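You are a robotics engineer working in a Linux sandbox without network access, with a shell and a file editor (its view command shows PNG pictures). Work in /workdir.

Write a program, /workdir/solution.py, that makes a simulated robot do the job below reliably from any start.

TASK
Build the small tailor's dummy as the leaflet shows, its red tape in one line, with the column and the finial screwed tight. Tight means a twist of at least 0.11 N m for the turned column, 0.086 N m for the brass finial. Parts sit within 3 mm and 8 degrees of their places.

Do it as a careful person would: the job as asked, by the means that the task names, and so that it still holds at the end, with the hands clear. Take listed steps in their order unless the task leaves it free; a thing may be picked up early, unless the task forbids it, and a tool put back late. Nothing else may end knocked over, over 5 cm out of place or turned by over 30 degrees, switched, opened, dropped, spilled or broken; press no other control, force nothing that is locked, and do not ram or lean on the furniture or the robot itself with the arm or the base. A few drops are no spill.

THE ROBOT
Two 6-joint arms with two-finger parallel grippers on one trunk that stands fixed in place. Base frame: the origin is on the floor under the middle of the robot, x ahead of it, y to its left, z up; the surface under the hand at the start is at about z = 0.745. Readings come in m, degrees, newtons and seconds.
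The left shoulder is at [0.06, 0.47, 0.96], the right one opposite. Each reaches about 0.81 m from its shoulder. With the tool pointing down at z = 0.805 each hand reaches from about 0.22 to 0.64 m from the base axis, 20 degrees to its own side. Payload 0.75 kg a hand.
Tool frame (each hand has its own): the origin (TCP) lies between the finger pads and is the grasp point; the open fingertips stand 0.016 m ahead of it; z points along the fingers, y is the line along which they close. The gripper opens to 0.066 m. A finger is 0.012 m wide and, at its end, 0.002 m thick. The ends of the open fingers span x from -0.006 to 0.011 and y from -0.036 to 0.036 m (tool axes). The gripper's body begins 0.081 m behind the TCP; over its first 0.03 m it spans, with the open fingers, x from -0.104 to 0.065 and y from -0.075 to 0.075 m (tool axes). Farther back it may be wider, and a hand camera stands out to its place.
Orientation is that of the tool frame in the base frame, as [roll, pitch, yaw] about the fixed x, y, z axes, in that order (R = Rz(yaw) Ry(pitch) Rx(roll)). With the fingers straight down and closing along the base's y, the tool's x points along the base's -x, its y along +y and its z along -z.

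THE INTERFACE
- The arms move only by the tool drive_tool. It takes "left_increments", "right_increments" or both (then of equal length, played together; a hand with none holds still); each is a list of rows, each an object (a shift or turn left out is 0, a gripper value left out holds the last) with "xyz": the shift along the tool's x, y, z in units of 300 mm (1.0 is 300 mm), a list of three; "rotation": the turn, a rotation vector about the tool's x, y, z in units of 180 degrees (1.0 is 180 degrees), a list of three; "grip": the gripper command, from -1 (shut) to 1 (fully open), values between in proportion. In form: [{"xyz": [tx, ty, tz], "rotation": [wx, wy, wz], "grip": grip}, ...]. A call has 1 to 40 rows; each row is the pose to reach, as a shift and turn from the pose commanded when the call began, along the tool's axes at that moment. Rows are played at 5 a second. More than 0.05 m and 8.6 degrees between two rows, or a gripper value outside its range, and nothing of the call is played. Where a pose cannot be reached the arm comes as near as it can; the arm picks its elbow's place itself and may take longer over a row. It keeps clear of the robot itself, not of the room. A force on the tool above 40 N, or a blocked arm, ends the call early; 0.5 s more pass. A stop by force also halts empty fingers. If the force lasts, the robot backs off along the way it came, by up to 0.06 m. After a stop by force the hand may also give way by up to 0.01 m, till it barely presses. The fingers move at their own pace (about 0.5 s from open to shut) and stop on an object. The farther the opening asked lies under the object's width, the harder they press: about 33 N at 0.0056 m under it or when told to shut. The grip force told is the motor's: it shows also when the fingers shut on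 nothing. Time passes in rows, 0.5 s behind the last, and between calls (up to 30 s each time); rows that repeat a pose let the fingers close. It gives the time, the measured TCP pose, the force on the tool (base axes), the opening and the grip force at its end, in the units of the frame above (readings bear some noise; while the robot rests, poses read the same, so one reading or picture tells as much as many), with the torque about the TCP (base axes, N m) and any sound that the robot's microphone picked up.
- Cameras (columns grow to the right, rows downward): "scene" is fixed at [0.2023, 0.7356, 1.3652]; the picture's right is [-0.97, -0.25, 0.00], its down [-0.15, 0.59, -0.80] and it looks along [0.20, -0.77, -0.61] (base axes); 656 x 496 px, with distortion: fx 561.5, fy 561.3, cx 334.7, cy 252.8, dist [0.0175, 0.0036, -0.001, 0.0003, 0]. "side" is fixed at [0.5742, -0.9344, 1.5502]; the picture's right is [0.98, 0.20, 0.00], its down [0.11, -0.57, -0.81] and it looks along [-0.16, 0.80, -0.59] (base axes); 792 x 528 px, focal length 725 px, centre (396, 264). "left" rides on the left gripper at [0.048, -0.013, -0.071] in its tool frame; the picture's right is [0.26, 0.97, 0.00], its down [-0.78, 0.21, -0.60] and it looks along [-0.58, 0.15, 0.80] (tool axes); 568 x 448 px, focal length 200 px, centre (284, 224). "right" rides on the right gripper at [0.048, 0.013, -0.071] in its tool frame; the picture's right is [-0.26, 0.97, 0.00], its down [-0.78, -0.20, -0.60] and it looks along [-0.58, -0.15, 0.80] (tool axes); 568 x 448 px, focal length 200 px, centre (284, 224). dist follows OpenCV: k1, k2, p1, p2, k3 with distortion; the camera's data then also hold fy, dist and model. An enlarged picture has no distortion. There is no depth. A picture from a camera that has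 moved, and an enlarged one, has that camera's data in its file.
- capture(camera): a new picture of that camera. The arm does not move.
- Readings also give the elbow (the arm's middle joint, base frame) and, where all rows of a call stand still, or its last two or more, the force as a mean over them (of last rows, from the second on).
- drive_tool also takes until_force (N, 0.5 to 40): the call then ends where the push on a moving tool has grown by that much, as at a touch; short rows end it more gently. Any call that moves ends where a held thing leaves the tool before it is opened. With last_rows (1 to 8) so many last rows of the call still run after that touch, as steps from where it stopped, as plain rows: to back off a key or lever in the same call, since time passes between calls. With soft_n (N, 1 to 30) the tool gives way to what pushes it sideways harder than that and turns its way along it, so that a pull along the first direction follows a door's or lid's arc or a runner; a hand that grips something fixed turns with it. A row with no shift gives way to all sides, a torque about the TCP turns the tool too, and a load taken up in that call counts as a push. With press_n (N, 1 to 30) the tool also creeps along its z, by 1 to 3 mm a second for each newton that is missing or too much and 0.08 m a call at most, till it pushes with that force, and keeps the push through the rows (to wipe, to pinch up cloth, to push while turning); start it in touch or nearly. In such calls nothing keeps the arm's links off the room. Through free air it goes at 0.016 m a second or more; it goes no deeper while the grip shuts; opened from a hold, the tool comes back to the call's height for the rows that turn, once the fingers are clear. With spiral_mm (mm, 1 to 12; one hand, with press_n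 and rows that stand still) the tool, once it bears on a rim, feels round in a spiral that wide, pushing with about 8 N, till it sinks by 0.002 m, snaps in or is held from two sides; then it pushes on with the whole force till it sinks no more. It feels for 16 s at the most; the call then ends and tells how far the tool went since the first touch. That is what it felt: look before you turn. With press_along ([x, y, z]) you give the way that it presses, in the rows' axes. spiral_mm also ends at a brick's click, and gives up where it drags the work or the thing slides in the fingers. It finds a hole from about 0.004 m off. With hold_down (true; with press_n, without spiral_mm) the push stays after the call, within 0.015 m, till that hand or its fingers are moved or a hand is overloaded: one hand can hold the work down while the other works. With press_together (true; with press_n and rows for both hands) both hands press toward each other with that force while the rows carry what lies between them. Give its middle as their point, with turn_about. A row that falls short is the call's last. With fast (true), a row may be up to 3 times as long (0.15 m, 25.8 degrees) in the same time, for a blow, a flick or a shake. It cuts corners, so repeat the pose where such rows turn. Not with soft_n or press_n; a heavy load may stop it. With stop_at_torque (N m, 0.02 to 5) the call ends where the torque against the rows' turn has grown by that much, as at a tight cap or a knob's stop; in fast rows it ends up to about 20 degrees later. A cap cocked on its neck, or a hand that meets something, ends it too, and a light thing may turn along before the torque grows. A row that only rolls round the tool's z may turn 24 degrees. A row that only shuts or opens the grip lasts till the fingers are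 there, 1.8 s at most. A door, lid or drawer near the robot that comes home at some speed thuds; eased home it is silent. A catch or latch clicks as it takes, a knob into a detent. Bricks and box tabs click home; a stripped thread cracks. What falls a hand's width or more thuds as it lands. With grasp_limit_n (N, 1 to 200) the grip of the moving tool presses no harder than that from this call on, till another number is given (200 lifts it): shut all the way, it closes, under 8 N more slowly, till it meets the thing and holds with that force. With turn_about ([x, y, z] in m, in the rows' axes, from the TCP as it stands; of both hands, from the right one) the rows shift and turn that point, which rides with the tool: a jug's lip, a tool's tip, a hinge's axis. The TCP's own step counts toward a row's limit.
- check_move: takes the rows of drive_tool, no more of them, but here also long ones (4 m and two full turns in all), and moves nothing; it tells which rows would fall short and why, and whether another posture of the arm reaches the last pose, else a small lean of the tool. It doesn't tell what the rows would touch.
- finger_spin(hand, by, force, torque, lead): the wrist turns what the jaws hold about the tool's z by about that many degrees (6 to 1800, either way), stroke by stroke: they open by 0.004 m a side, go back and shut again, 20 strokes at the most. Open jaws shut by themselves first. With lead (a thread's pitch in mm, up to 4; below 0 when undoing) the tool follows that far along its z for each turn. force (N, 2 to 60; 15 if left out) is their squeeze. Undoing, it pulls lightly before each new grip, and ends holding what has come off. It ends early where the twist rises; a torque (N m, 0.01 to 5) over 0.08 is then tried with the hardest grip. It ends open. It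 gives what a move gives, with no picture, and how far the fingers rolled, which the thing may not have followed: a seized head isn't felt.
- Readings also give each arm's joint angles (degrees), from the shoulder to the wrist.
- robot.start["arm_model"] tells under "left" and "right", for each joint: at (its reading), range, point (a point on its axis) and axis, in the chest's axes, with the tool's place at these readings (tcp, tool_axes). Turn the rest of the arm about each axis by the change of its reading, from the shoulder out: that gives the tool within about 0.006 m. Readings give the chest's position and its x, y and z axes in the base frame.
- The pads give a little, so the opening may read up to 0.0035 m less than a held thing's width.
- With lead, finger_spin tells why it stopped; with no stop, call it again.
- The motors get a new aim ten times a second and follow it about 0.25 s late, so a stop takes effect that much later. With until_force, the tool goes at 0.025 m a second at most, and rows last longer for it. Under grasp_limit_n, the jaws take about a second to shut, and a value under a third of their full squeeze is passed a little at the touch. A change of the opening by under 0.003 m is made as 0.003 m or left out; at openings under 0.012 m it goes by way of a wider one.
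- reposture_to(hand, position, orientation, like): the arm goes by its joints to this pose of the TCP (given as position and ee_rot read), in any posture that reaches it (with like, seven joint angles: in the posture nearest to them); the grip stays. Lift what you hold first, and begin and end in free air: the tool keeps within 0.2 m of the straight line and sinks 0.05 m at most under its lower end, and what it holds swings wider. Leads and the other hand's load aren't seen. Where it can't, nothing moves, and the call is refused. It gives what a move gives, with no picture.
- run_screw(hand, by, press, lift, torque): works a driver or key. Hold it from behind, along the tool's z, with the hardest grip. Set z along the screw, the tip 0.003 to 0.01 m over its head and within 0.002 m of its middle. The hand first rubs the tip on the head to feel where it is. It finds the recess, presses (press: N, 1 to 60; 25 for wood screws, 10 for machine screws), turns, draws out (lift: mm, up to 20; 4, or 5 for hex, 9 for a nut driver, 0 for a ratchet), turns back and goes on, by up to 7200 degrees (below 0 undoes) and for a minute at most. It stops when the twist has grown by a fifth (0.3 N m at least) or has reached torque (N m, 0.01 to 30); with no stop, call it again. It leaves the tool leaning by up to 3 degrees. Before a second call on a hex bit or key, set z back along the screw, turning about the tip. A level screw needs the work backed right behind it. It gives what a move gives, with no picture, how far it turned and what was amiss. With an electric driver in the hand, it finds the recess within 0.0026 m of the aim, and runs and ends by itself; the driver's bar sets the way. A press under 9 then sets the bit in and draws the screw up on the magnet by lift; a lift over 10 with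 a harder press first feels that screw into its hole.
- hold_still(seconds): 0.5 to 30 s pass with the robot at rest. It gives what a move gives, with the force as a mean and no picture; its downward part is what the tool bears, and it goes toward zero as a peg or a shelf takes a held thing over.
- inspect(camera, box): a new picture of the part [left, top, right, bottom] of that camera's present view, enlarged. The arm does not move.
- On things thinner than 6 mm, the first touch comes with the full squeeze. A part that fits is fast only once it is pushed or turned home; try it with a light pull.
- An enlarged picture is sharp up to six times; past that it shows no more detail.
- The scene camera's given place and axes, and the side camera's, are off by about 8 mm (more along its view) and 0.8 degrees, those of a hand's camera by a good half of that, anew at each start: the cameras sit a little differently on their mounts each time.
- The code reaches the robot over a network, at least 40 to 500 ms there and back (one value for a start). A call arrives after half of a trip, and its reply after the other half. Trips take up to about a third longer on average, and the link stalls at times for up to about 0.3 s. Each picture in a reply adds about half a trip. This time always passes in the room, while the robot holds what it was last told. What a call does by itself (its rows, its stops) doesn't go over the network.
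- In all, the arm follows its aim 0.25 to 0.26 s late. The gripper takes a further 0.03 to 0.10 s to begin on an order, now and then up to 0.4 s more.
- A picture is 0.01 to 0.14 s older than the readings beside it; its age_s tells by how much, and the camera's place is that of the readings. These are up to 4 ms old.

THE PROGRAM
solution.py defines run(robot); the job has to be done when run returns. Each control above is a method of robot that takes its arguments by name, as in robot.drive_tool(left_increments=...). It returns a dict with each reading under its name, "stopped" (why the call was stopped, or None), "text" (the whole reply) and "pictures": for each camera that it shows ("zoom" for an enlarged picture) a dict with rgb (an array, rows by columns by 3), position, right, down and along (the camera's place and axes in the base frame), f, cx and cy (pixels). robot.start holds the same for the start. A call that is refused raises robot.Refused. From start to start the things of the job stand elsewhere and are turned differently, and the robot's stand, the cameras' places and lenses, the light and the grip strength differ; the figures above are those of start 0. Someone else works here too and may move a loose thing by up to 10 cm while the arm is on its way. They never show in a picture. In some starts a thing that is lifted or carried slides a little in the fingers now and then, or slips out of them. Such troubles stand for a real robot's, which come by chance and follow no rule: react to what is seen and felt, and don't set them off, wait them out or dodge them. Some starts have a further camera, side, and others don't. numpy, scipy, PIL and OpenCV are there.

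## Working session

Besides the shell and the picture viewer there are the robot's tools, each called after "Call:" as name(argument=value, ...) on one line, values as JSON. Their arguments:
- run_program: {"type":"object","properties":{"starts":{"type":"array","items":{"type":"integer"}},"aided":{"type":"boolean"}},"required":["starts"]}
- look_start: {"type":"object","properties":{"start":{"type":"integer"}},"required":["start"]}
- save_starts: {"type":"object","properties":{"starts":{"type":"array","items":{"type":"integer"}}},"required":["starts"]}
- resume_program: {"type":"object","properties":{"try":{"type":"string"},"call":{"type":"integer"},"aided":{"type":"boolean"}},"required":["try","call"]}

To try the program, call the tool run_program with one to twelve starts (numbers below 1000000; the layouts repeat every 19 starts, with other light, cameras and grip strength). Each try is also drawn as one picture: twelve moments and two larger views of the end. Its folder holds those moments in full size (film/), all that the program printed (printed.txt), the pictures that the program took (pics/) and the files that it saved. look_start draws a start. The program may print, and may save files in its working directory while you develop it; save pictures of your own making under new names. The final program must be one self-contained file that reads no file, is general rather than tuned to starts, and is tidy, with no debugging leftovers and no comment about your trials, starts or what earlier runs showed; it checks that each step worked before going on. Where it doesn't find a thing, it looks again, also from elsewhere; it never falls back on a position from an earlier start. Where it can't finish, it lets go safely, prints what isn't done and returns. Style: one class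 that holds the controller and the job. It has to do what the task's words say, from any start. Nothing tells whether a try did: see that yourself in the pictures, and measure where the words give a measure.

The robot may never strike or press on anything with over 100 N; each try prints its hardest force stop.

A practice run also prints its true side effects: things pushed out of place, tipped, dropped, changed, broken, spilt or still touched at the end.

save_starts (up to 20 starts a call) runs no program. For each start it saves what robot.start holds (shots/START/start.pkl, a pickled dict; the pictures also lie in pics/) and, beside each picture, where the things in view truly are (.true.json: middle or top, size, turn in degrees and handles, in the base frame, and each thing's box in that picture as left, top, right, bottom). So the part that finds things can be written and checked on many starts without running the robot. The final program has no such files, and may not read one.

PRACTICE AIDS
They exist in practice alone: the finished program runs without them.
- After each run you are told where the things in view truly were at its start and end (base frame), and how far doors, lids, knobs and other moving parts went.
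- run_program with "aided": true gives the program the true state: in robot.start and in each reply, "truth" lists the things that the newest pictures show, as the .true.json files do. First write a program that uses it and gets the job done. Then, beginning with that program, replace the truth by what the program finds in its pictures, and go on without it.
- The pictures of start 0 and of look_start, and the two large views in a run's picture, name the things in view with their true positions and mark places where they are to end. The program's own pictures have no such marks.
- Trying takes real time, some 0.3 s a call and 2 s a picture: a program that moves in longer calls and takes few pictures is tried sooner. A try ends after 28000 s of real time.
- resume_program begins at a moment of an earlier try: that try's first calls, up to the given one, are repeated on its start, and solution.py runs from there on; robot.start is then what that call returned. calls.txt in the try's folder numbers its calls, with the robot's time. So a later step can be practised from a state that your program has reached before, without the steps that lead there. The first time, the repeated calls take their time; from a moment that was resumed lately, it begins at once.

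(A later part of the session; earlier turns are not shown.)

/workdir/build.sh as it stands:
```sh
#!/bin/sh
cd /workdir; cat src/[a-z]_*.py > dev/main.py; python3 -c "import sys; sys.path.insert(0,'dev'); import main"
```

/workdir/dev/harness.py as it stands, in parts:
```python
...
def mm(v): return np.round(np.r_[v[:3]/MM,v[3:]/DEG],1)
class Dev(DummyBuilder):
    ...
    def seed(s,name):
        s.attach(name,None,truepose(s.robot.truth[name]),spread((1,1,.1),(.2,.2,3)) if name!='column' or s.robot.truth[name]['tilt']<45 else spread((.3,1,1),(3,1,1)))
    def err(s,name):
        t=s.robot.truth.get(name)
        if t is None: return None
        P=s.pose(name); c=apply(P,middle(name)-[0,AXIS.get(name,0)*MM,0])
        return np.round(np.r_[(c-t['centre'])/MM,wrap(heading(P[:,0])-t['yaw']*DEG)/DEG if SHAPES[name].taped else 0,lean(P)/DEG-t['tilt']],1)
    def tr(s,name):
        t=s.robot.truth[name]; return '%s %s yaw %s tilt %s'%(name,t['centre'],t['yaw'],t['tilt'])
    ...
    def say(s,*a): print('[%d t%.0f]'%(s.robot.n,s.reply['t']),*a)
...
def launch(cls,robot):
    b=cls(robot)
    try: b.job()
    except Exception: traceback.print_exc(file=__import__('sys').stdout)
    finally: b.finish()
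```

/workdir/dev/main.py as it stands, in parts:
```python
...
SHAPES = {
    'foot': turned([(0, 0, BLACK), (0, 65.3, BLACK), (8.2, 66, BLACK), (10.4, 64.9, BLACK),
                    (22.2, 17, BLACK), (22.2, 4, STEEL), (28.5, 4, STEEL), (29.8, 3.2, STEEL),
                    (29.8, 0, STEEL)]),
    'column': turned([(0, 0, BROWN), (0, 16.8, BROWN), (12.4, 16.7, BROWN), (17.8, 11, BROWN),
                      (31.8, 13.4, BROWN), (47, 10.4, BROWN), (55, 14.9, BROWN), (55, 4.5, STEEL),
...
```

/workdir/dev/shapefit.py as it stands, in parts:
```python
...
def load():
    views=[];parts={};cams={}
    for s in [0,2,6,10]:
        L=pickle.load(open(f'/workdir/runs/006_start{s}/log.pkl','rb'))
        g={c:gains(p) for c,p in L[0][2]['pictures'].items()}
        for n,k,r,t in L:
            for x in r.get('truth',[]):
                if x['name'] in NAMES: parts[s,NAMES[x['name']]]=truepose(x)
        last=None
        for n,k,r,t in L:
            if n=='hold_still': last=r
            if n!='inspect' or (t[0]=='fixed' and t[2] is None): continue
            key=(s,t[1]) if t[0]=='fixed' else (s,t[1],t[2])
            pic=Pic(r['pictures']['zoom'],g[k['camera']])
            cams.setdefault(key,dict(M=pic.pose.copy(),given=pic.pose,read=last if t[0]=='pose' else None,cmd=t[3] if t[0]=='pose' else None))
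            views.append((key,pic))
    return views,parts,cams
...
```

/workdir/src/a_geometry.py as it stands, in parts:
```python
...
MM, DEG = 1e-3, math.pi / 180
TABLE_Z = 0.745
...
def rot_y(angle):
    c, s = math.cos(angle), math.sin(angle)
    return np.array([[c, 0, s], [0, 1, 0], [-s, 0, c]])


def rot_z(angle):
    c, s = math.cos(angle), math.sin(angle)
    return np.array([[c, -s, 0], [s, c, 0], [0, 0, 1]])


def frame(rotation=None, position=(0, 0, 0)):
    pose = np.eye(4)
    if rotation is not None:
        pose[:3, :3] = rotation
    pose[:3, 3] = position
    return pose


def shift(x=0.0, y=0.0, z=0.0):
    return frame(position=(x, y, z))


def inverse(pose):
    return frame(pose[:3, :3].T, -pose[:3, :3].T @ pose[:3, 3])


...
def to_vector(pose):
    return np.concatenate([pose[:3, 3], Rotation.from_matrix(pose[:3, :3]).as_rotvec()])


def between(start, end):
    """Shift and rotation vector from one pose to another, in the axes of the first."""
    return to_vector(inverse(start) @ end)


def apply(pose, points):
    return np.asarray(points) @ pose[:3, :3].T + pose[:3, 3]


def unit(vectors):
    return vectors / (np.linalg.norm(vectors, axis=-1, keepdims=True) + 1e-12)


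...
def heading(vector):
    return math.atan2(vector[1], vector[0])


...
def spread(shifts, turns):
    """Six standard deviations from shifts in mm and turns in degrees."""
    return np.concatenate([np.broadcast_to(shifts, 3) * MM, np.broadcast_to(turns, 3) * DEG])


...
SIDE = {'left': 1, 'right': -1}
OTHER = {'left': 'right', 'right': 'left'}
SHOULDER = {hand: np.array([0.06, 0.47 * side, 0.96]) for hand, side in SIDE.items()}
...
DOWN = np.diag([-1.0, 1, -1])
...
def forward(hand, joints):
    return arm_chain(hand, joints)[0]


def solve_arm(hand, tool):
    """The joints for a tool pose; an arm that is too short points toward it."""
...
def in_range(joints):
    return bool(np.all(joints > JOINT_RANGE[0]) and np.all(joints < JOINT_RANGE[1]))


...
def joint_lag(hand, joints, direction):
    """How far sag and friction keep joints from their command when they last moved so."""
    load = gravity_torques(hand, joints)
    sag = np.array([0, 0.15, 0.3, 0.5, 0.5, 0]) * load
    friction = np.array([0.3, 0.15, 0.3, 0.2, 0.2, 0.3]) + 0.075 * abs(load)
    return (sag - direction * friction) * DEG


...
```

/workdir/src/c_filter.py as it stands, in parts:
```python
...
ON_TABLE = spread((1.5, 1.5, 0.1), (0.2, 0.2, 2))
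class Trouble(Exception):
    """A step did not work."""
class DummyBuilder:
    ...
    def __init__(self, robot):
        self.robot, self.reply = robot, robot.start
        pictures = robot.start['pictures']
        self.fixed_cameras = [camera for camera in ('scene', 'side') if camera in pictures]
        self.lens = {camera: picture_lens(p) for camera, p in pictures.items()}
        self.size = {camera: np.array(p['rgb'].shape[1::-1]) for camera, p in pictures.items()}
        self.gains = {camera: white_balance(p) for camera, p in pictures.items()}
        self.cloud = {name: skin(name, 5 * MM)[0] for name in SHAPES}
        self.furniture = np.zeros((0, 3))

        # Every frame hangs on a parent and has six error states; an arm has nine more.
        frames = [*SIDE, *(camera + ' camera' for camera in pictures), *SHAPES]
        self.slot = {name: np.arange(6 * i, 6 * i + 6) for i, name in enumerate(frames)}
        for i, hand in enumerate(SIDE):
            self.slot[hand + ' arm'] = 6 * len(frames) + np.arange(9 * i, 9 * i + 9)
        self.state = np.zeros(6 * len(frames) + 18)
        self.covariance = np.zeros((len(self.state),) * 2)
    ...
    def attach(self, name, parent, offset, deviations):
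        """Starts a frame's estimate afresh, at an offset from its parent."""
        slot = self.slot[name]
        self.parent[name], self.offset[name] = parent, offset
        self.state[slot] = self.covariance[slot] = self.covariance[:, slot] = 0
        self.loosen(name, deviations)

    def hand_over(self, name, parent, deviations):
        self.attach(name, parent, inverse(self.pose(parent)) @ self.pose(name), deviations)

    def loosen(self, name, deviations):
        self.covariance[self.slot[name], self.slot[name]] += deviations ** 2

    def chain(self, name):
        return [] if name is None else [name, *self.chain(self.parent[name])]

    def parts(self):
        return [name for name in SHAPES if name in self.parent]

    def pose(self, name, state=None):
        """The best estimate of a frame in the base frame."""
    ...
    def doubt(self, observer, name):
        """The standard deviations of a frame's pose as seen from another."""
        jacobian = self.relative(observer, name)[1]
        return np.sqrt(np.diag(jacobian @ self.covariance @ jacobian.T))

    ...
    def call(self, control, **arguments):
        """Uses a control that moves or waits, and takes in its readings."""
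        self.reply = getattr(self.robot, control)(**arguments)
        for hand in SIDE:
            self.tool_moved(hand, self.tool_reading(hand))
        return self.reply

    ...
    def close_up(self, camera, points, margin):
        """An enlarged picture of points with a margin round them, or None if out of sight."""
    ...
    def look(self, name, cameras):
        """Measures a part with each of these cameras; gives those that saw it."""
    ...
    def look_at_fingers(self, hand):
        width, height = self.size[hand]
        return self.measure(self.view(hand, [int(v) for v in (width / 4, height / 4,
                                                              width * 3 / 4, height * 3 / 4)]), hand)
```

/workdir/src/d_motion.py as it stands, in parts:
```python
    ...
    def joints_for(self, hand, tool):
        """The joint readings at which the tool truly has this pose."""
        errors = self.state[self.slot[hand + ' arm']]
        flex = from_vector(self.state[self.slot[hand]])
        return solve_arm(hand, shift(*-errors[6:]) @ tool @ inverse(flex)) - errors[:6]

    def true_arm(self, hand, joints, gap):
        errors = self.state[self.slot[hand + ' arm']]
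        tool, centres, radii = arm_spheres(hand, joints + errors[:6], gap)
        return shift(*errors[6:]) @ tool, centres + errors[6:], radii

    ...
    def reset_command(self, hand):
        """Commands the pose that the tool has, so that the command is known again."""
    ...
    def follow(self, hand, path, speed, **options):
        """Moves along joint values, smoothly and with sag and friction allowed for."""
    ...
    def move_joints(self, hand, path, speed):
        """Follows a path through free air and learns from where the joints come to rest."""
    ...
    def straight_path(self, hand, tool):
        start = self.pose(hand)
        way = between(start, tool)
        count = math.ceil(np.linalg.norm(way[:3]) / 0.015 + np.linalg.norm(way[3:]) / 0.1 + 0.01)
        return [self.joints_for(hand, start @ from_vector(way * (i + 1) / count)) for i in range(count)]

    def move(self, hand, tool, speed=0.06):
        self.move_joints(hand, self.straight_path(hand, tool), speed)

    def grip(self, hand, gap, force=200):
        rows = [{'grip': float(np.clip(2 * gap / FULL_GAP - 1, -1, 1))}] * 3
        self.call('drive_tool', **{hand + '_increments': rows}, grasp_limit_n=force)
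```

Call:
run_program(starts=[0], aided=true)

```text
start 0: the program ran to its end; ended at 171 s after 109 calls; force stops 0; side effects: none; picture: runs/009_start0/film.png
truly, at the start (base frame, m): dummy foot middle [0.315, 0.116, 0.76], turned -161.0 degrees; brass collar middle [0.348, -0.06, 0.75], turned -157.0 degrees; hip block middle [0.524, 0.104, 0.772], turned 91.0 degrees; waist block middle [0.582, 0.282, 0.77], turned 42.0 degrees; chest block middle [0.441, -0.068, 0.768], turned -179.0 degrees; shoulder block middle [0.437, 0.257, 0.771], turned -163.0 degrees; neck block middle [0.587, -0.198, 0.764], turned 20.0 degrees; neck disc middle [0.331, 0.334, 0.75], turned 170.0 degrees; turned column middle [0.331, -0.236, 0.761], turned 11.0 degrees; brass finial middle [0.448, 0.018, 0.759], turned -146.0 degrees
truly, at the end (base frame, m): dummy foot middle [0.315, 0.116, 0.76], turned -161.0 degrees; brass collar middle [0.348, -0.06, 0.75], turned -157.0 degrees; hip block middle [0.524, 0.104, 0.772], turned 91.0 degrees; waist block middle [0.582, 0.282, 0.77], turned 42.0 degrees; chest block middle [0.441, -0.068, 0.768], turned -179.0 degrees; shoulder block middle [0.437, 0.257, 0.771], turned -163.0 degrees; neck block middle [0.587, -0.198, 0.764], turned 20.0 degrees; neck disc middle [0.331, 0.334, 0.75], turned 170.0 degrees; turned column middle [0.331, -0.236, 0.761], turned 11.0 degrees; brass finial middle [0.448, 0.018, 0.759], turned -146.0 degrees
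  0.13 -0.24 -0.15  0.35  0.16]
0.005 [-0.55 -0.49 -0.92] [ 0.01  0.17 -0.09  0.19  0.06 -0.06]
0.0 [ 0.4  -0.18  0.06] [ 0.02 -0.01  0.01 -0.13 -0.11  0.21]
0.0 [ 0.4  -0.08 -0.04] [ 0.02 -0.01  0.03 -0.13 -0.12  0.01]
0.0 [0.3  0.03 0.06] [ 0.02 -0.04  0.06 -0.13 -0.12  0.01]
creep [ 0.2  -0.07  0.26]
hover [ 0.8 -1.7  0.1]
0.02 [-0.89 -0.38  1.14] [ 0.11  0.01 -0.24  0.02  0.38 -0.  ]
0.01 [ 0.23 -0.32 -0.24] [ 0.01 -0.02  0.07 -0.   -0.2  -0.06]
0.005 [-0.59  0.17 -1.52] [ 0.07 -0.08  0.42 -0.08 -0.38  0.05]
0.0 [ 0.08 -0.04 -0.25] [-0.02  0.06 -0.04  0.04  0.04 -0.1 ]
0.0 [-0.13  0.8   1.1 ] [-0.17 -0.15  0.01  0.24  0.17 -0.16]
0.0 [ 0.08 -0.05 -0.12] [ 0.03 -0.07  0.13 -0.08 -0.2  -0.04]
creep [-0.02 -0.35 -0.32]
hover [-0.1  0.4  0.4]
0.02 [-0.6  -0.09  0.79] [ 0.08 -0.22  0.18 -0.03 -0.12  0.2 ]
0.01 [-0.42  0.65 -0.22] [-0.05 -0.15  0.29  0.07 -0.19 -0.18]
0.005 [-1.12  1.25 -1.92] [-0.03  0.28 -0.04  0.04  0.47 -0.08]
0.0 [ 1.01 -0.18  1.65] [ 0.01 -0.06 -0.25 -0.19  0.18  0.3 ]
0.0 [-0.24  0.26 -0.93] [-0.08  0.02  0.17  0.19 -0.17 -0.15]
0.0 [-0.53  0.47 -0.82] [-0.06  0.03  0.12  0.16 -0.   -0.12]
creep [-0.51 -0.15 -0.01]
hover [ 1.2 -0.9  0.6]
0.02 [ 0.58 -0.27  0.12] [ 0.05  0.14 -0.21 -0.21  0.15  0.2 ]
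0.01 [ 0.34 -0.23  0.4 ] [ 0.01  0.09 -0.21 -0.06  0.2  -0.31]
0.005 [0.18 0.82 0.53] [-0.02 -0.14  0.09 -0.15  0.05 -0.06]
0.0 [ 0.88 -0.34  0.54] [-0.01  0.03 -0.15 -0.15  0.01 -0.  ]
0.0 [-1.12  0.82 -1.43] [-0.01  0.03  0.25  0.16 -0.05 -0.03]
0.0 [-0.72  0.79 -1.3 ] [ 0.    0.02  0.25  0.03 -0.11  0.03]
creep [-0.04  0.09 -0.51]
hover [-1.1 -0.2  1.2]
0.02 [ 0.67 -0.14 -0.34] [-0.04  0.08 -0.06 -0.04 -0.07  0.05]
0.01 [ 0.78 -0.18 -0.24] [-0.06  0.1  -0.1  -0.01 -0.05  0.02]
0.005 [0.06 0.38 0.59] [ 0.01 -0.16  0.13 -0.11 -0.1  -0.05]
0.0 [-0.09 -0.13 -0.24] [ 0.01  0.05 -0.03  0.03  0.03 -0.04]
0.0 [-0.67  0.39  0.05] [ 0.01  0.02 -0.04  0.05  0.27 -0.02]
0.0 [ 0.49 -0.85  0.17] [ 0.02  0.01 -0.05 -0.01 -0.21 -0.02]
creep [ 0.29 -0.34 -0.23]
hover [-1.1  0.4 -0.9]
0.02 [ 0.44 -0.66  0.96] [-0.03  0.01 -0.2   0.07  0.03  0.03]
0.01 [-0.45  0.12  0.24] [-0.06 -0.19  0.21  0.21 -0.2  -0.07]
0.005 [0.74 0.17 0.41] [-0.04  0.11 -0.22 -0.13  0.23 -0.01]
0.0 [ 0.28 -0.15  0.08] [-0.03  0.16 -0.23  0.01  0.25  0.01]
0.0 [-0.23  0.27 -0.74] [-0.05  0.07  0.05  0.12  0.03  0.03]
0.0 [ 0.06 -0.44  0.96] [-0.04 -0.08 -0.08  0.14  0.   -0.03]
creep [ 0.36 -1.06  2.28]
[[-0.04 -0.   -0.5   0.01  0.07  0.08]
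 [ 0.02  0.09 -0.54  0.26 -0.14 -0.  ]]
```

```bash
cd /workdir; head -90 runs/009_start0/printed.txt | cut -c1-150
```

```text
[1 t1] left [ 1.3  2.  12.7 -1.7  1.3  0. ]
   fit 1 left left n 66 share 0.92 sur 0.9
   fit 2 left left n 68 share 0.96 sur 0.2
[ 3.3 -0.5  0.1 -0.   0.2 -0.1] [0.5 0.2 0.8 0.4 0.4 0.4]
[6 t7] right [ 1.3 -1.3 10.2  1.4  1.2 -0.1]
   fit 3 right right n 49 share 0.68 sur 1.5
   fit 4 right right n 59 share 0.87 sur 5.5
[-0.9 -2.6  8.1 -0.1 -0.1 -0.1] [0.5 0.2 0.9 0.4 0.4 0.4]
   fit 5 scene foot n 105 share 0.92 sur 1.1
   fit 6 side foot n 93 share 0.82 sur 0.2
   fit 7 scene column n 62 share 0.53 sur 0.4
   fit 8 side column n 116 share 0.76 sur 1.1
   fit 9 scene collar n 63 share 0.72 sur 0.2
   fit 10 side collar n 62 share 0.67 sur 0.4
   fit 11 scene hip n 216 share 0.88 sur 0.3
   fit 12 side hip n 218 share 0.87 sur 0.1
   fit 13 scene waist n 253 share 0.95 sur 0.3
   fit 14 side waist n 229 share 0.90 sur 2.2
   fit 15 scene chest n 238 share 0.86 sur 0.2
   fit 16 side chest n 220 share 0.91 sur 0.7
   fit 17 scene shoulder n 237 share 0.95 sur 0.5
   fit 18 side shoulder n 140 share 0.97 sur 2.6
   fit 19 scene neck n 86 share 0.91 sur 0.7
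   fit 20 side neck n 143 share 0.92 sur 1.8
   fit 21 scene disc n 78 share 0.91 sur 1.2
   fit 22 side disc n 47 share 0.82 sur 0.9
   fit 23 scene finial n 47 share 0.75 sur 0.1
   fit 24 side finial n 46 share 0.70 sur 0.8
[31 t27] left joint miss [-0.28  0.13 -0.41  0.31 -0.12  0.03]
   fit 25 left disc n 34 share 0.89 sur 0.8
   fit 26 left shoulder n 168 share 0.92 sur 3.4
   fit 27 left foot n 84 share 0.87 sur 2.1
   fit 28 left waist n 181 share 0.90 sur 0.9
[ 0.91  0.06  0.01 -3.68 -0.65  2.99] [-1.82 -3.19 -1.04]
[36 t34] left joint miss [-0.15 -0.17 -0.46 -0.06  0.17  0.12]
   fit 29 left foot n 92 share 0.85 sur 0.6
   fit 30 left finial n 38 share 0.63 sur 0.6
[ 0.96  0.03  0.02 -3.78 -0.49  3.03] [-1.27 -3.33 -1.5 ]
[40 t43] left joint miss [-0.04  0.19 -0.59 -0.07  0.   -0.28]
   fit 31 left disc n 65 share 0.79 sur 0.5
   fit 32 left shoulder n 130 share 0.93 sur 0.6
   fit 33 left waist n 149 share 0.91 sur 0.4
[ 0.97 -0.03  0.07 -3.79 -0.44  3.04] [-0.81 -3.73 -1.08]
[45 t50] right joint miss [ 0.2   0.01 -0.16  0.1  -0.35  0.56]
   fit 34 right column n 54 share 0.89 sur 0.3
   fit 35 right collar n 52 share 0.65 sur 0.3
   fit 36 right chest n 96 share 0.46 sur 0.2
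   fit 37 right neck n 80 share 0.87 sur 0.5
[ 0.33 -0.07  0.02  0.31 -1.23  0.58] [-1.59  0.15 -0.78]
[50 t56] right joint miss [ 0.21  0.05 -0.11 -0.34 -0.22  0.37]
   fit 38 right column n 86 share 0.63 sur 1.4
   fit 39 right collar n 82 share 0.77 sur 2.8
   fit 40 right chest n 163 share 0.77 sur 0.9
   fit 41 right finial n 29 share 0.50 sur 0.2
[ 0.45 -0.06  0.19  0.32 -1.66  0.7 ] [-2.37 -2.17 -0.4 ]
[55 t63] right joint miss [-0.02  0.08 -0.76  0.14  0.08 -0.05]
   fit 42 right column n 54 share 0.38 sur 0.5
   fit 43 right neck n 69 share 0.63 sur 0.4
   fit 44 right chest n 181 share 0.87 sur 0.5
   fit 45 right collar n 49 share 0.69 sur 0.3
[ 0.42 -0.16  0.32  0.28 -1.75  0.66] [-2.69 -1.68 -0.3 ]
foot [-0.1  0.4 -0.   0.   0. ]
column [-0.3 -0.2  0.   0.   0. ]
collar [ 0.   0.2 -0.   0.   0. ]
hip [ 0.2 -0.1  0.   0.2  0. ]
waist [-0.1 -0.5 -0.1 -0.2  0. ]
chest [ 0.2  0.1  0.1 -0.2  0. ]
shoulder [ 0.1 -0.2  0.1 -0.4  0. ]
neck [ 0.2 -0.4 -0.   0.2  0. ]
disc [-0.2  0.8 -0.   0.   0. ]
finial [0.1 0.5 0.  0.  0. ]
hover [ 0.2 -1.7  1.7]
0.02 [-0.74  0.5  -1.11] [ 0.03  0.15 -0.01  0.02  0.22 -0.12]
0.01 [0.06 0.12 0.14] [ 0.05  0.13 -0.24 -0.15  0.35  0.16]
0.005 [-0.55 -0.49 -0.92] [ 0.01  0.17 -0.09  0.19  0.06 -0.06]
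0.0 [ 0.4  -0.18  0.06] [ 0.02 -0.01  0.01 -0.13 -0.11  0.21]
0.0 [ 0.4  -0.08 -0.04] [ 0.02 -0.01  0.03 -0.13 -0.12  0.01]
0.0 [0.3  0.03 0.06] [ 0.02 -0.04  0.06 -0.13 -0.12  0.01]
creep [ 0.2  -0.07  0.26]
hover [ 0.8 -1.7  0.1]
0.02 [-0.89 -0.38  1.14] [ 0.11  0.01 -0.24  0.02  0.38 -0.  ]
0.01 [ 0.23 -0.32 -0.24] [ 0.01 -0.02  0.07 -0.   -0.2  -0.06]
0.005 [-0.59  0.17 -1.52] [ 0.07 -0.08  0.42 -0.08 -0.38  0.05]
0.0 [ 0.08 -0.04 -0.25] [-0.02  0.06 -0.04  0.04  0.04 -0.1 ]
0.0 [-0.13  0.8   1.1 ] [-0.17 -0.15  0.01  0.24  0.17 -0.16]
0.0 [ 0.08 -0.05 -0.12] [ 0.03 -0.07  0.13 -0.08 -0.2  -0.04]
creep [-0.02 -0.35 -0.32]
hover [-0.1  0.4  0.4]
0.02 [-0.6  -0.09  0.79] [ 0.08 -0.22  0.18 -0.03 -0.12  0.2 ]
0.01 [-0.42  0.65 -0.22] [-0.05 -0.15  0.29  0.07 -0.19 -0.18]
```

```bash
cd /workdir/src; python3 - <<'E'
s=open('a_geometry.py').read()
s=s.replace("sag = np.array([0, 0.15, 0.3, 0.5, 0.5, 0]) * load","sag = np.array([0, 0.15, 0.15, 0.5, 0.5, 0]) * load")
open('a_geometry.py','w').write(s)
E
cat > e_travel.py <<'E'
    # ---- keeping clear

    def carrier(self, name):
        """The hand that a part moves with, if any."""
        root = self.chain(name)[-1]
        return root if root in SIDE else None

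    def surroundings(self, hand, ignore=(), extra=()):
        """What a hand has to keep clear of, and the points of what it carries."""
        clouds, load = [self.furniture, *extra], [np.zeros((0, 3))]
        for name in self.parts():
            points = apply(self.pose(name), self.cloud[name])
            if self.carrier(name) == hand:
                load.append(apply(inverse(self.pose(hand)), points[::4]))
            elif name not in ignore:
                clouds.append(points)
        other = OTHER[hand]
        return SimpleNamespace(tree=cKDTree(np.vstack(clouds)), load=np.vstack(load),
                               other=self.true_arm(other, self.joints[other], self.gap(other))[1:])

    def clearance(self, hand, joints, gap, around, other_arm=True):
        """The least distance of an arm and its load from the things around."""
        tool, centres, radii = self.true_arm(hand, joints, gap)
        body = radii > 0.02
        least = (centres[body, 2] - radii[body]).min() - TABLE_Z
        centres = np.vstack([centres, apply(tool, around.load)])
        radii = np.append(radii, np.zeros(len(around.load)))
        least = min(least, (around.tree.query(centres, distance_upper_bound=0.1)[0] - radii).min())
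        if other_arm:
            apart = np.linalg.norm(centres[:, None] - around.other[0], axis=2)
            least = min(least, (apart - radii[:, None] - around.other[1]).min())
        return least

    def raised(self, hand, joints, height, radius):
        """The posture lifted to a height, and drawn in to a radius or as far as reach demands."""
        tool = forward(hand, joints)
        tool[2, 3] = max(tool[2, 3], height)
        outward = unit(np.append(tool[:2, 3] - SHOULDER[hand][:2], 0))
        tool[:3, 3] -= outward * max(outward @ (tool[:3, 3] - SHOULDER[hand]) - radius, 0)
        for _ in range(30):
            joints = solve_arm(hand, tool)
            if in_range(joints):
                return joints
            tool[:3, 3] -= outward * 0.01
        return None

    def route(self, hand, goal):
        """The lowest clear path to a posture, or None."""
        around, gap, start = self.surroundings(hand), self.gap(hand), self.joints[hand]
        ends = [self.clearance(hand, joints, gap, around) for joints in (start, goal)]
        floor = min(forward(hand, joints)[2, 3] for joints in (start, goal)) - 5 * MM

        def clear(a, b):
            for joints in np.linspace(a, b, int(abs(b - a)[:5].max() / 0.04 + abs(b - a)[5] / 0.2) + 2):
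                need = min(0.02, *(end - 2 * MM + 0.03 * abs(joints - posture).max()
                                   for end, posture in zip(ends, (start, goal))))
                if self.clearance(hand, joints, gap, around) < need or forward(hand, joints)[2, 3] < floor:
                    return False
            return True

        for radius, height in itertools.product((1, 0.36, 0.26), np.arange(0.8, 1.2, 0.03)):
            path = [self.raised(hand, joints, height, radius) for joints in (start, goal)] + [goal]
            if all(joints is not None for joints in path) and all(map(clear, [start, *path], path)):
                return path
        return None

    def travel(self, hand, goal, speed=0.14):
        path = self.route(hand, goal)
        if path is None:
            raise Trouble(f'no clear way for the {hand} arm')
        self.move_joints(hand, path, speed)

E
python3 - <<'E'
s=open('/workdir/src/c_filter.py').read()
s=s.replace("self.furniture = np.zeros((0, 3))","self.furniture = np.array([[0.0, 0, 0]])")
open('/workdir/src/c_filter.py','w').write(s)
E
/workdir/build.sh
cat > /workdir/dev/exp.py <<'E'
from harness import *
def at(h,az,r,z,tilt=0,roll=0):
    a=-SIDE[h]*az
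    return frame(rot_z(a)@rot_y(-tilt)@DOWN@rot_z(roll),SHOULDER[h]*[1,1,0]+[r*np.cos(a),r*np.sin(a),z])
class E(Dev):
    verbose=False
    def go(s,h,M): s.travel(h,s.joints_for(h,M))
    def home(s,h): s.go(h,at(h,0,0.26,1.0))
    def begin(s):
        for n in SHAPES:
            if n in s.robot.truth: s.seed(n)
        for h in SIDE:
            s.reset_command(h)
            s.grip(h,0.02); s.look_at_fingers(h)
            s.grip(h,0.066); s.look_at_fingers(h)
        for n in s.parts()[::2]: s.look(n,s.fixed_cameras)
        for h in SIDE:
            for az,r,z,tilt,roll in [(0.9,0.4,0.95,0.3,1.2),(0.5,0.36,0.95,0,-1.2)]:
                M=at(h,az,r,z,tilt,roll); s.go(h,M)
                for n in sorted(s.parts(),key=lambda n:np.linalg.norm(s.pose(n)[:2,3]-M[:2,3]))[:3]: s.look(n,[h])
            s.home(h)
    def fine(s,h,M,tol=0.7):
        for i in range(4):
            s.move(h,M,0.03)
            if np.linalg.norm(s.pose(h)[:2,3]-M[:2,3])<tol*MM and abs(s.pose(h)[2,3]-M[2,3])<MM: break
    def force(s,h):
        s.call('hold_still',seconds=0.6); return np.array(s.reply.get(h+'_mean force',s.reply[h+'_ft_force']))
    def pick(s,h,n,G,gap,force=200,lift=0.04):
        "G: function of the part pose giving the tool pose"
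        s.grip(h,gap); s.go(h,G(s.pose(n))@shift(z=-0.06)); s.loosen(n,spread((1,1,.1),(.1,.1,1))); s.look(n,[h]+s.fixed_cameras)
        s.move(h,G(s.pose(n))@shift(z=-0.015)); s.fine(h,G(s.pose(n)))
        s.grip(h,0,force); s.say('gripped',n,s.gap(h),s.reply[h+'_grip_force'],s.tr(n))
        s.hand_over(n,h,spread(1,2))
        s.move(h,shift(z=lift)@s.pose(h),0.04); saw=s.look(n,[h]+s.fixed_cameras); s.say('lifted',saw,s.gap(h),s.err(n),s.tr(n),mm(to_vector(inverse(s.pose(h))@s.pose(n)))[:3])
    def tool_for(s,h,n,P): return P@inverse(s.pose(n))@s.pose(h)
    def put(s,h,n,P,gap):
        s.go(h,s.tool_for(h,n,shift(z=0.04)@P)); s.loosen(n,spread(1,2)); s.look(n,[h]+s.fixed_cameras)
        s.move(h,s.tool_for(h,n,shift(z=0.006)@P)); s.move(h,s.tool_for(h,n,shift(z=-0.001)@P),0.015)
        s.grip(h,gap); s.attach(n,None,P,ON_TABLE); s.move(h,s.pose(h)@shift(z=-0.06)); saw=s.look(n,[h]+s.fixed_cameras); s.say('put',saw,s.err(n),s.tr(n))
    def watch(s,h,point,dist=0.17,pitch=0.35,side=0):
        d=point-SHOULDER[h]; a=heading(d)+side
        R=rot_z(a)@rot_y(pitch-np.pi/2)@DOWN@rot_z(np.pi*0)
        ray=R@unit(np.array([-0.2,0,1]))
        M=frame(R,point-ray*dist-R@[0.048,0,-0.071]); s.go(h,M)
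    def snap(s,cam,point,r,name):
        v=s.close_up(cam,point+np.array(list(itertools.product((-r,r),repeat=3)))/1.5,0)
        if v is not None: cv2.imwrite(name+'.jpg',np.clip(v.image,0,255).astype(np.uint8)[...,::-1])
def top(z,yaw=0,tilt=0,x=0,world=True):
    "tool z mm over the part's origin; yaw absolute (world) or in the part's frame"
    def G(P):
        R=rot_z(yaw) if world else rot_z(heading(P[:,0])+yaw)
        return frame(R@rot_y(-tilt)@DOWN,apply(P,[0,0,z*MM]))@shift(x=-x*MM)
    return G
E
cat > /workdir/solution.py <<'E'
import sys; sys.path.insert(0,'/workdir/dev')
from exp import *
class X(E):
    def job(s):
        s.begin()
        # foot
        h='left'
        s.grip(h,0.03); s.go(h,top(70,-0.9)(s.pose('foot'))); print('empty',s.force(h))
        s.pick(h,'foot',top(39,-0.9,x=2),0.03,lift=0.02); print('loaded',s.force(h),s.reply['text'])
        s.move(h,shift(z=-0.02)@s.pose(h),0.02); s.grip(h,0.03); s.seed('foot'); s.move(h,shift(z=0.06)@s.pose(h)); s.seed('foot'); s.look('foot',[h,'scene']); s.say(s.tr('foot'))
        s.home(h)
        h='right'
        def G(P):
            d=P[:3,2]; a=heading(d)
            return frame(rot_z(a)@rot_y(45*DEG)@DOWN,apply(P,[0,0,0.032]))@shift(x=-0.002,z=-0.006)
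        s.pick(h,'column',G,0.05)
        rel=inverse(s.pose('column'))@s.pose(h)
        P=frame(rot_z(1.2+np.pi-heading(-rel[:3,2])),[0.25,0.0,TABLE_Z])
        s.put(h,'column',P,0.05)
        s.home(h)
        s.watch('right',s.pose('foot')[:3,3]+[0,0,0.04],0.2,0.5)
        h='left'
        s.pick(h,'column',top(66,-0.9),0.04)
        P=frame(rot_z(heading(s.pose('column')[:,0])),s.pose('foot')[:3,3]+[0,0,0.0222])
        s.go(h,s.tool_for(h,'column',shift(z=0.03)@P))
        s.loosen('column',spread(1,2))
        for n in('column','foot'): print(s.look(n,['left','right']+s.fixed_cameras))
        P=frame(rot_z(heading(s.pose('column')[:,0])),s.pose('foot')[:3,3]+[0,0,0.0222])
        for dz in(0.016,0.0105):
            s.fine(h,s.tool_for(h,'column',shift(z=dz)@P)); s.look('column',['right']); s.say(mm(between(P,s.pose('column'))),s.doubt('foot','column')/MM,s.tr('column'))
        s.snap('right',P[:3,3],0.03,'a0')
        for dz in(0.007,0.004,0.001,-0.002):
            s.follow(h,s.straight_path(h,s.tool_for(h,'column',shift(z=dz)@P)),0.01);  s.say(dz,mm(between(P,s.pose('column'))),s.tr('column'),s.tr('foot'),s.force(h))
        s.snap('right',P[:3,3],0.03,'a1')
        for i in range(3):
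            r=s.call('finger_spin',hand=h,by=1080,force=15,torque=0.15,lead=1.25); s.say(r['text'],s.tr('column'),s.tr('foot'))
            s.snap('right',P[:3,3],0.03,'a%d'%(i+2))
def run(robot): launch(X,robot)
E
```

```text
(no output)
```

Call:
run_program(starts=[0], aided=true)

```text
start 0: the program ran to its end; ended at 80 s after 55 calls; force stops 1, the hardest at 42 N; side effects: df foot is still touched; picture: runs/010_start0/film.png
truly, at the start (base frame, m): dummy foot middle [0.315, 0.116, 0.76], turned -161.0 degrees; brass collar middle [0.348, -0.06, 0.75], turned -157.0 degrees; hip block middle [0.524, 0.104, 0.772], turned 91.0 degrees; waist block middle [0.582, 0.282, 0.77], turned 42.0 degrees; chest block middle [0.441, -0.068, 0.768], turned -179.0 degrees; shoulder block middle [0.437, 0.257, 0.771], turned -163.0 degrees; neck block middle [0.587, -0.198, 0.764], turned 20.0 degrees; neck disc middle [0.331, 0.334, 0.75], turned 170.0 degrees; turned column middle [0.331, -0.236, 0.761], turned 11.0 degrees; brass finial middle [0.448, 0.018, 0.759], turned -146.0 degrees
truly, at the end (base frame, m): dummy foot middle [0.31, 0.124, 0.76], turned -160.0 degrees; brass collar middle [0.348, -0.06, 0.75], turned -157.0 degrees; hip block middle [0.524, 0.104, 0.772], turned 91.0 degrees; waist block middle [0.582, 0.282, 0.77], turned 42.0 degrees; chest block middle [0.441, -0.068, 0.768], turned -179.0 degrees; shoulder block middle [0.437, 0.257, 0.771], turned -163.0 degrees; neck block middle [0.587, -0.198, 0.764], turned 20.0 degrees; neck disc middle [0.331, 0.334, 0.75], turned 170.0 degrees; turned column middle [0.331, -0.236, 0.761], turned 11.0 degrees; brass finial middle [0.448, 0.018, 0.759],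 turned -146.0 degrees; leaflet middle [0.744, 0.104, 0.878], turned -91.0 degrees; new rubber middle [0.394, -0.84, 0.765], turned -90.0 degrees
empty [-1.45  2.03  0.52]
[49 t72] gripped foot 0.0073 32.9 foot [0.315, 0.116, 0.76] yaw -161.0 tilt 0
[53 t74] lifted ['left'] 0.0073 [-0.3  0.2 -0.1  0.   0.3] foot [0.31, 0.123, 0.763] yaw -160.0 tilt 1 [ 1.3 -0.7 38.4]
loaded [  0.63  -0.71 -16.8 ] t: 77.2
left_position: [0.3103, 0.1234, 0.7887]
left_ee_rot: [-177.4, -2.6, 128.9]
left_ft_force: [1.2, -2.1, -16.6]
left_mean force: [0.63, -0.71, -16.8]
left_ft_torque: [-0.08, -0.03, -0.02]
left_finger_gap: 0.0073
left_grip_force: 33.2
left_joint angles: [52.9, 31.8, 0.0, 98.9, 3.4, 51.9, -0.3]
left_elbow: [0.1861, 0.3041, 1.1842]
right_position: [0.3144, -0.4732, 1.0002]
right_ee_rot: [-179.8, -1.8, 179.4]
right_ft_force: [0.3, 0.6, 1.0]
right_mean force: [0.38, -0.15, -0.08]
right_ft_torque: [0.0, 0.03, 0.02]
right_finger_gap: 0.066
right_grip_force: 0.0
right_joint angles: [-0.6, -17.3, 0.0, 119.7, -0.2, 79.4, 0.0]
right_elbow: [0.028, -0.47, 1.264]
chest position: [0.0001, 0.0001, 0.96]
chest axes: [[1.0, 0.0, -0.0002], [0.0, 1.0, -0.0001], [0.0002, 0.0001, 1.0]]
Traceback (most recent call last):
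  File "/workdir/dev/harness.py", line 53, in launch
    try: b.job()
         ~~~~~^^
  File "solution.py", line 10, in job
    s.move(h,shift(z=-0.02)@s.pose(h),0.02); s.grip(h,0.03); s.seed('foot'); s.move(h,shift(z=0.06)@s.pose(h)); s.seed('foot'); s.look('foot',[h,'scene']); s.say(s.tr('foot'))
    ~~~~~~^^^^^^^^^^^^^^^^^^^^^^^^^^^^^^^^^
  File "/workdir/dev/main.py", line 835, in move
    self.move_joints(hand, self.straight_path(hand, tool), speed)
    ~~~~~~~~~~~~~~~~^^^^^^^^^^^^^^^^^^^^^^^^^^^^^^^^^^^^^^^^^^^^^
  File "/workdir/dev/main.py", line 823, in move_joints
    raise Trouble(f'the {hand} arm was stopped: {stopped}')
main.Trouble: the left arm was stopped: stopped in row 7 (left hand): the force on the tool passed its limit at 42 N (the readings are from after the stop); the commanded pose is now the measured one
```

```bash
cd /workdir; python3 - <<'E'
s=open('solution.py').read()
a=s.index("        s.grip(h,0.03); s.go(h,top(70"); b=s.index("        s.home(h)\n        h='right'")
s=s[:a]+"""        s.pick(h,'foot',top(39,-0.9,x=2),0.03,lift=0.0005)
        M=s.pose(h)
        for k in range(1,5):
            st=s.follow(h,s.straight_path(h,shift(-0.005*k,0.02*k,0.003)@M),0.03); s.say(st[0],s.tr('foot'),s.pose('foot')[:3,3]*1e3,s.reply['left_ft_force'],s.gap(h))
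        s.move(h,s.pose(h)); s.reset_command(h)
        s.grip(h,0.03); s.move(h,shift(z=0.06)@s.pose(h)); s.seed('foot'); s.look('foot',[h,'scene']); s.say(s.tr('foot'))
"""+s[b:]
open('solution.py','w').write(s)
E
```

```text
(no output)
```

Call:
run_program(starts=[0], aided=true)

```text
start 0: the program ran to its end; ended at 140 s after 93 calls; force stops 0; side effects: none; picture: runs/011_start0/film.png
truly, at the start (base frame, m): dummy foot middle [0.315, 0.116, 0.76], turned -161.0 degrees; brass collar middle [0.348, -0.06, 0.75], turned -157.0 degrees; hip block middle [0.524, 0.104, 0.772], turned 91.0 degrees; waist block middle [0.582, 0.282, 0.77], turned 42.0 degrees; chest block middle [0.441, -0.068, 0.768], turned -179.0 degrees; shoulder block middle [0.437, 0.257, 0.771], turned -163.0 degrees; neck block middle [0.587, -0.198, 0.764], turned 20.0 degrees; neck disc middle [0.331, 0.334, 0.75], turned 170.0 degrees; turned column middle [0.331, -0.236, 0.761], turned 11.0 degrees; brass finial middle [0.448, 0.018, 0.759], turned -146.0 degrees
truly, at the end (base frame, m): dummy foot middle [0.292, 0.191, 0.76], turned -158.0 degrees; brass collar middle [0.348, -0.06, 0.75], turned -157.0 degrees; hip block middle [0.524, 0.104, 0.772], turned 91.0 degrees; waist block middle [0.582, 0.282, 0.77], turned 42.0 degrees; chest block middle [0.441, -0.068, 0.768], turned -179.0 degrees; shoulder block middle [0.437, 0.257, 0.771], turned -163.0 degrees; neck block middle [0.587, -0.198, 0.764], turned 20.0 degrees; neck disc middle [0.331, 0.334, 0.75], turned 170.0 degrees; turned column middle [0.251, 0.0, 0.785], turned -112.0 degrees; brass finial middle [0.448, 0.018, 0.759], turned -146.0 degrees
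 None foot [0.302, 0.151, 0.76] yaw -159.0 tilt 0 [301.94 151.4  745.06] [2.4, -7.0, -7.9] 0.0073
[55 t80] None foot [0.298, 0.17, 0.76] yaw -159.0 tilt 0 [297.07 171.47 744.67] [1.9, -6.7, -8.5] 0.0073
[56 t82] None foot [0.292, 0.191, 0.76] yaw -158.0 tilt 0 [291.55 192.19 744.69] [2.2, -6.5, -3.5] 0.0073
[62 t89] foot [0.292, 0.191, 0.76] yaw -158.0 tilt 0
[75 t112] gripped column 0.0255 33.1 column [0.331, -0.237, 0.761] yaw 3.0 tilt 93
[79 t114] lifted ['right'] 0.0255 [ 0.4  1.2 -0.   0.   0.4] column [0.331, -0.237, 0.8] yaw 2.0 tilt 93 [24.8  0.1 27.1]
[90 t133] put ['scene', 'side'] [ 0.1  0.4 -0.   0.   0. ] column [0.251, 0.0, 0.785] yaw -112.0 tilt 0
Traceback (most recent call last):
  File "/workdir/dev/harness.py", line 53, in launch
    try: b.job()
         ~~~~~^^
  File "solution.py", line 24, in job
    s.watch('right',s.pose('foot')[:3,3]+[0,0,0.04],0.2,0.5)
    ~~~~~~~^^^^^^^^^^^^^^^^^^^^^^^^^^^^^^^^^^^^^^^^^^^^^^^^^
  File "/workdir/dev/exp.py", line 44, in watch
    M=frame(R,point-ray*dist-R@[0.048,0,-0.071]); s.go(h,M)
                                                  ~~~~^^^^^
  File "/workdir/dev/exp.py", line 7, in go
    def go(s,h,M): s.travel(h,s.joints_for(h,M))
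                   ~~~~~~~~^^^^^^^^^^^^^^^^^^^^^
  File "/workdir/dev/main.py", line 911, in travel
    self.move_joints(hand, path, speed)
    ~~~~~~~~~~~~~~~~^^^^^^^^^^^^^^^^^^^
  File "/workdir/dev/main.py", line 821, in move_joints
    stopped, direction = self.follow(hand, path, speed)
                         ~~~~~~~~~~~^^^^^^^^^^^^^^^^^^^
  File "/workdir/dev/main.py", line 815, in follow
    stopped = self.play(hand, commands, **options)
  File "/workdir/dev/main.py", line 790, in play
    stopped = self.call('drive_tool', **{hand + '_increments': rows}, **options)['stopped']
              ~~~~~~~~~^^^^^^^^^^^^^^^^^^^^^^^^^^^^^^^^^^^^^^^^^^^^^^^^^^^^^^^^^
  File "/workdir/dev/main.py", line 660, in call
    self.reply = getattr(self.robot, control)(**arguments)
                 ~~~~~~~~~~~~~~~~~~~~~~~~~~~~^^^^^^^^^^^^^
  File "/workdir/dev/harness.py", line 22, in g
    r=f(**k); s.n+=1; s.take(r); s.texts.append((s.n,n,{a:(b if 'increments' not in a else len(b)) for a,b in k.items()},r.get('text'))); return r
Refused: row 1 steps farther than a row can; nothing moved
```

```bash
cd /workdir; tail -22 runs/011_start0/texts.txt | cut -c1-300; tail -4 runs/011_start0/calls.txt | cut -c1-300; grep -v -E '^(left_|right_|chest|t:|[0-9]+ )' runs/011_start0/texts.txt | sort | uniq -c | sort -rn | cut -c1-250| head
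```

```text
chest axes: [[1.0, 0.0, 0.0], [0.0, 1.0, 0.0], [0.0, 0.0, 1.0]]
92 drive_tool {'right_increments': 9}
t: 139.5
left_position: [0.3161, 0.4654, 0.9999]
left_ee_rot: [-176.6, -0.5, 178.9]
left_ft_force: [0.0, 0.4, -0.1]
left_ft_torque: [-0.03, -0.03, 0.0]
left_finger_gap: 0.0302
left_grip_force: 0.0
left_joint angles: [-1.6, -17.8, 0.0, 120.2, 3.5, 78.3, -3.5]
left_elbow: [0.025, 0.4689, 1.264]
right_position: [0.311, -0.2709, 0.8984]
right_ee_rot: [168.3, 19.5, -147.8]
right_ft_force: [0.7, 1.3, -1.0]
right_ft_torque: [-0.04, 0.01, -0.01]
right_finger_gap: 0.0504
right_grip_force: 0.1
right_joint angles: [31.0, -8.3, 0.0, 135.8, 21.3, 35.2, -19.0]
right_elbow: [0.0729, -0.4621, 1.2649]
right joints allow a turn about the tool's z of: [190.0, -150.0]
chest position: [-0.0, -0.0, 0.96]
chest axes: [[1.0, 0.0, 0.0], [0.0, 1.0, 0.0], [0.0, 0.0, 1.0]]
89 134.1 s inspect
90 134.7 s inspect
91 136.8 s drive_tool
92 139.5 s drive_tool
     14 left joints allow a turn about the tool's z of: [170.0, -170.0]
     10 6.00 times; it has an f, cx and cy of its own
      6 right joints allow a turn about the tool's z of: [160.0, -190.0]
      6 left joints allow a turn about the tool's z of: [170.0, -180.0]
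      4 6.02 times; it has an f, cx and cy of its own
      4 2.00 times; it has an f, cx and cy of its own
      3 right joints allow a turn about the tool's z of: [20.0, 0.0]
      2 right joints allow a turn about the tool's z of: [170.0, -170.0]
      2 right joints allow a turn about the tool's z of: [150.0, -190.0]
      2 right joints allow a turn about the tool's z of: [120.0, -220.0]
```

```bash
cd /workdir; grep -E '^([0-9]+ |right_position|right_ee_rot|right_joint a)' runs/011_start0/texts.txt | tail -24 | cut -c1-200; grep -n "def route" -A25 dev/main.py | head -5; sed -n 20,26p solution.py
```

```text
right_joint angles: [67.1, 30.7, 0.0, 118.3, -4.1, -15.8, 1.9]
85 drive_tool {'right_increments': 9}
right_position: [0.2524, -0.0043, 0.7928]
right_ee_rot: [-179.2, 46.6, -110.3]
right_joint angles: [67.1, 30.8, 0.0, 118.3, -4.2, -15.7, 2.2]
86 drive_tool {'right_increments': 3, 'grasp_limit_n': 200}
right_position: [0.2526, -0.0043, 0.7926]
right_ee_rot: [-179.2, 46.6, -110.3]
right_joint angles: [67.1, 30.8, 0.0, 118.3, -4.2, -15.7, 2.2]
87 drive_tool {'right_increments': 8}
right_position: [0.2351, -0.0463, 0.8543]
right_ee_rot: [-179.1, 46.0, -110.7]
right_joint angles: [67.3, 15.1, 0.0, 128.2, -3.6, -9.4, 2.1]
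88 inspect {'camera': 'right', 'box': [129, 0, 417, 226]}
89 inspect {'camera': 'scene', 'box': [367, 220, 476, 303]}
90 inspect {'camera': 'side', 'box': [248, 250, 380, 338]}
91 drive_tool {'right_increments': 12}
right_position: [0.2645, -0.0655, 0.8799]
right_ee_rot: [-178.3, 43.2, -114.4]
right_joint angles: [63.2, 10.2, 0.0, 126.8, 1.7, -0.2, -3.5]
92 drive_tool {'right_increments': 9}
right_position: [0.311, -0.2709, 0.8984]
right_ee_rot: [168.3, 19.5, -147.8]
right_joint angles: [31.0, -8.3, 0.0, 135.8, 21.3, 35.2, -19.0]
887:    def route(self, hand, goal):
888-        """The lowest clear path to a posture, or None."""
889-        around, gap, start = self.surroundings(hand), self.gap(hand), self.joints[hand]
890-        ends = [self.clearance(hand, joints, gap, around) for joints in (start, goal)]
891-        floor = min(forward(hand, joints)[2, 3] for joints in (start, goal)) - 5 * MM
        rel=inverse(s.pose('column'))@s.pose(h)
        P=frame(rot_z(1.2+np.pi-heading(-rel[:3,2])),[0.25,0.0,TABLE_Z])
        s.put(h,'column',P,0.05)
        s.home(h)
        s.watch('right',s.pose('foot')[:3,3]+[0,0,0.04],0.2,0.5)
        h='left'
        s.pick(h,'column',top(66,-0.9),0.04)
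```

```bash
cd /workdir; awk '/^91 /,/^92 /' runs/011_start0/texts.txt | grep -v -E '^(left_|chest)' | cut -c1-400; head -30 runs/011_start0/printed.txt | head -8
```

```text
91 drive_tool {'right_increments': 12}
t: 136.8
right_position: [0.2645, -0.0655, 0.8799]
right_ee_rot: [-178.3, 43.2, -114.4]
right_ft_force: [-0.4, 0.0, -1.7]
right_ft_torque: [0.04, -0.03, 0.0]
right_finger_gap: 0.0504
right_grip_force: 0.1
right_joint angles: [63.2, 10.2, 0.0, 126.8, 1.7, -0.2, -3.5]
right_elbow: [0.11, -0.37, 1.245]
right hand out of reach, approached as far as the arm can: row 3 (row 3: the arm can't take that pose from this posture; short by 0.018 m and 3.0 degrees)
right joints allow a turn about the tool's z of: [350.0, -340.0]
92 drive_tool {'right_increments': 9}
[48 t70] gripped foot 0.007 33.0 foot [0.315, 0.116, 0.76] yaw -161.0 tilt 0
[52 t71] lifted ['left', 'scene', 'side'] 0.0073 [-0.3  0.1  0.1  0.   0.1] foot [0.315, 0.116, 0.76] yaw -161.0 tilt 0 [ 2.6 -0.5 39.6]
[53 t75] None foot [0.308, 0.13, 0.76] yaw -160.0 tilt 0 [308.17 130.83 745.39] [3.1, -7.4, -7.7] 0.0073
[54 t78] None foot [0.302, 0.151, 0.76] yaw -159.0 tilt 0 [301.94 151.4  745.06] [2.4, -7.0, -7.9] 0.0073
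[55 t80] None foot [0.298, 0.17, 0.76] yaw -159.0 tilt 0 [297.07 171.47 744.67] [1.9, -6.7, -8.5] 0.0073
[56 t82] None foot [0.292, 0.191, 0.76] yaw -158.0 tilt 0 [291.55 192.19 744.69] [2.2, -6.5, -3.5] 0.0073
[62 t89] foot [0.292, 0.191, 0.76] yaw -158.0 tilt 0
[75 t112] gripped column 0.0255 33.1 column [0.331, -0.237, 0.761] yaw 3.0 tilt 93
```

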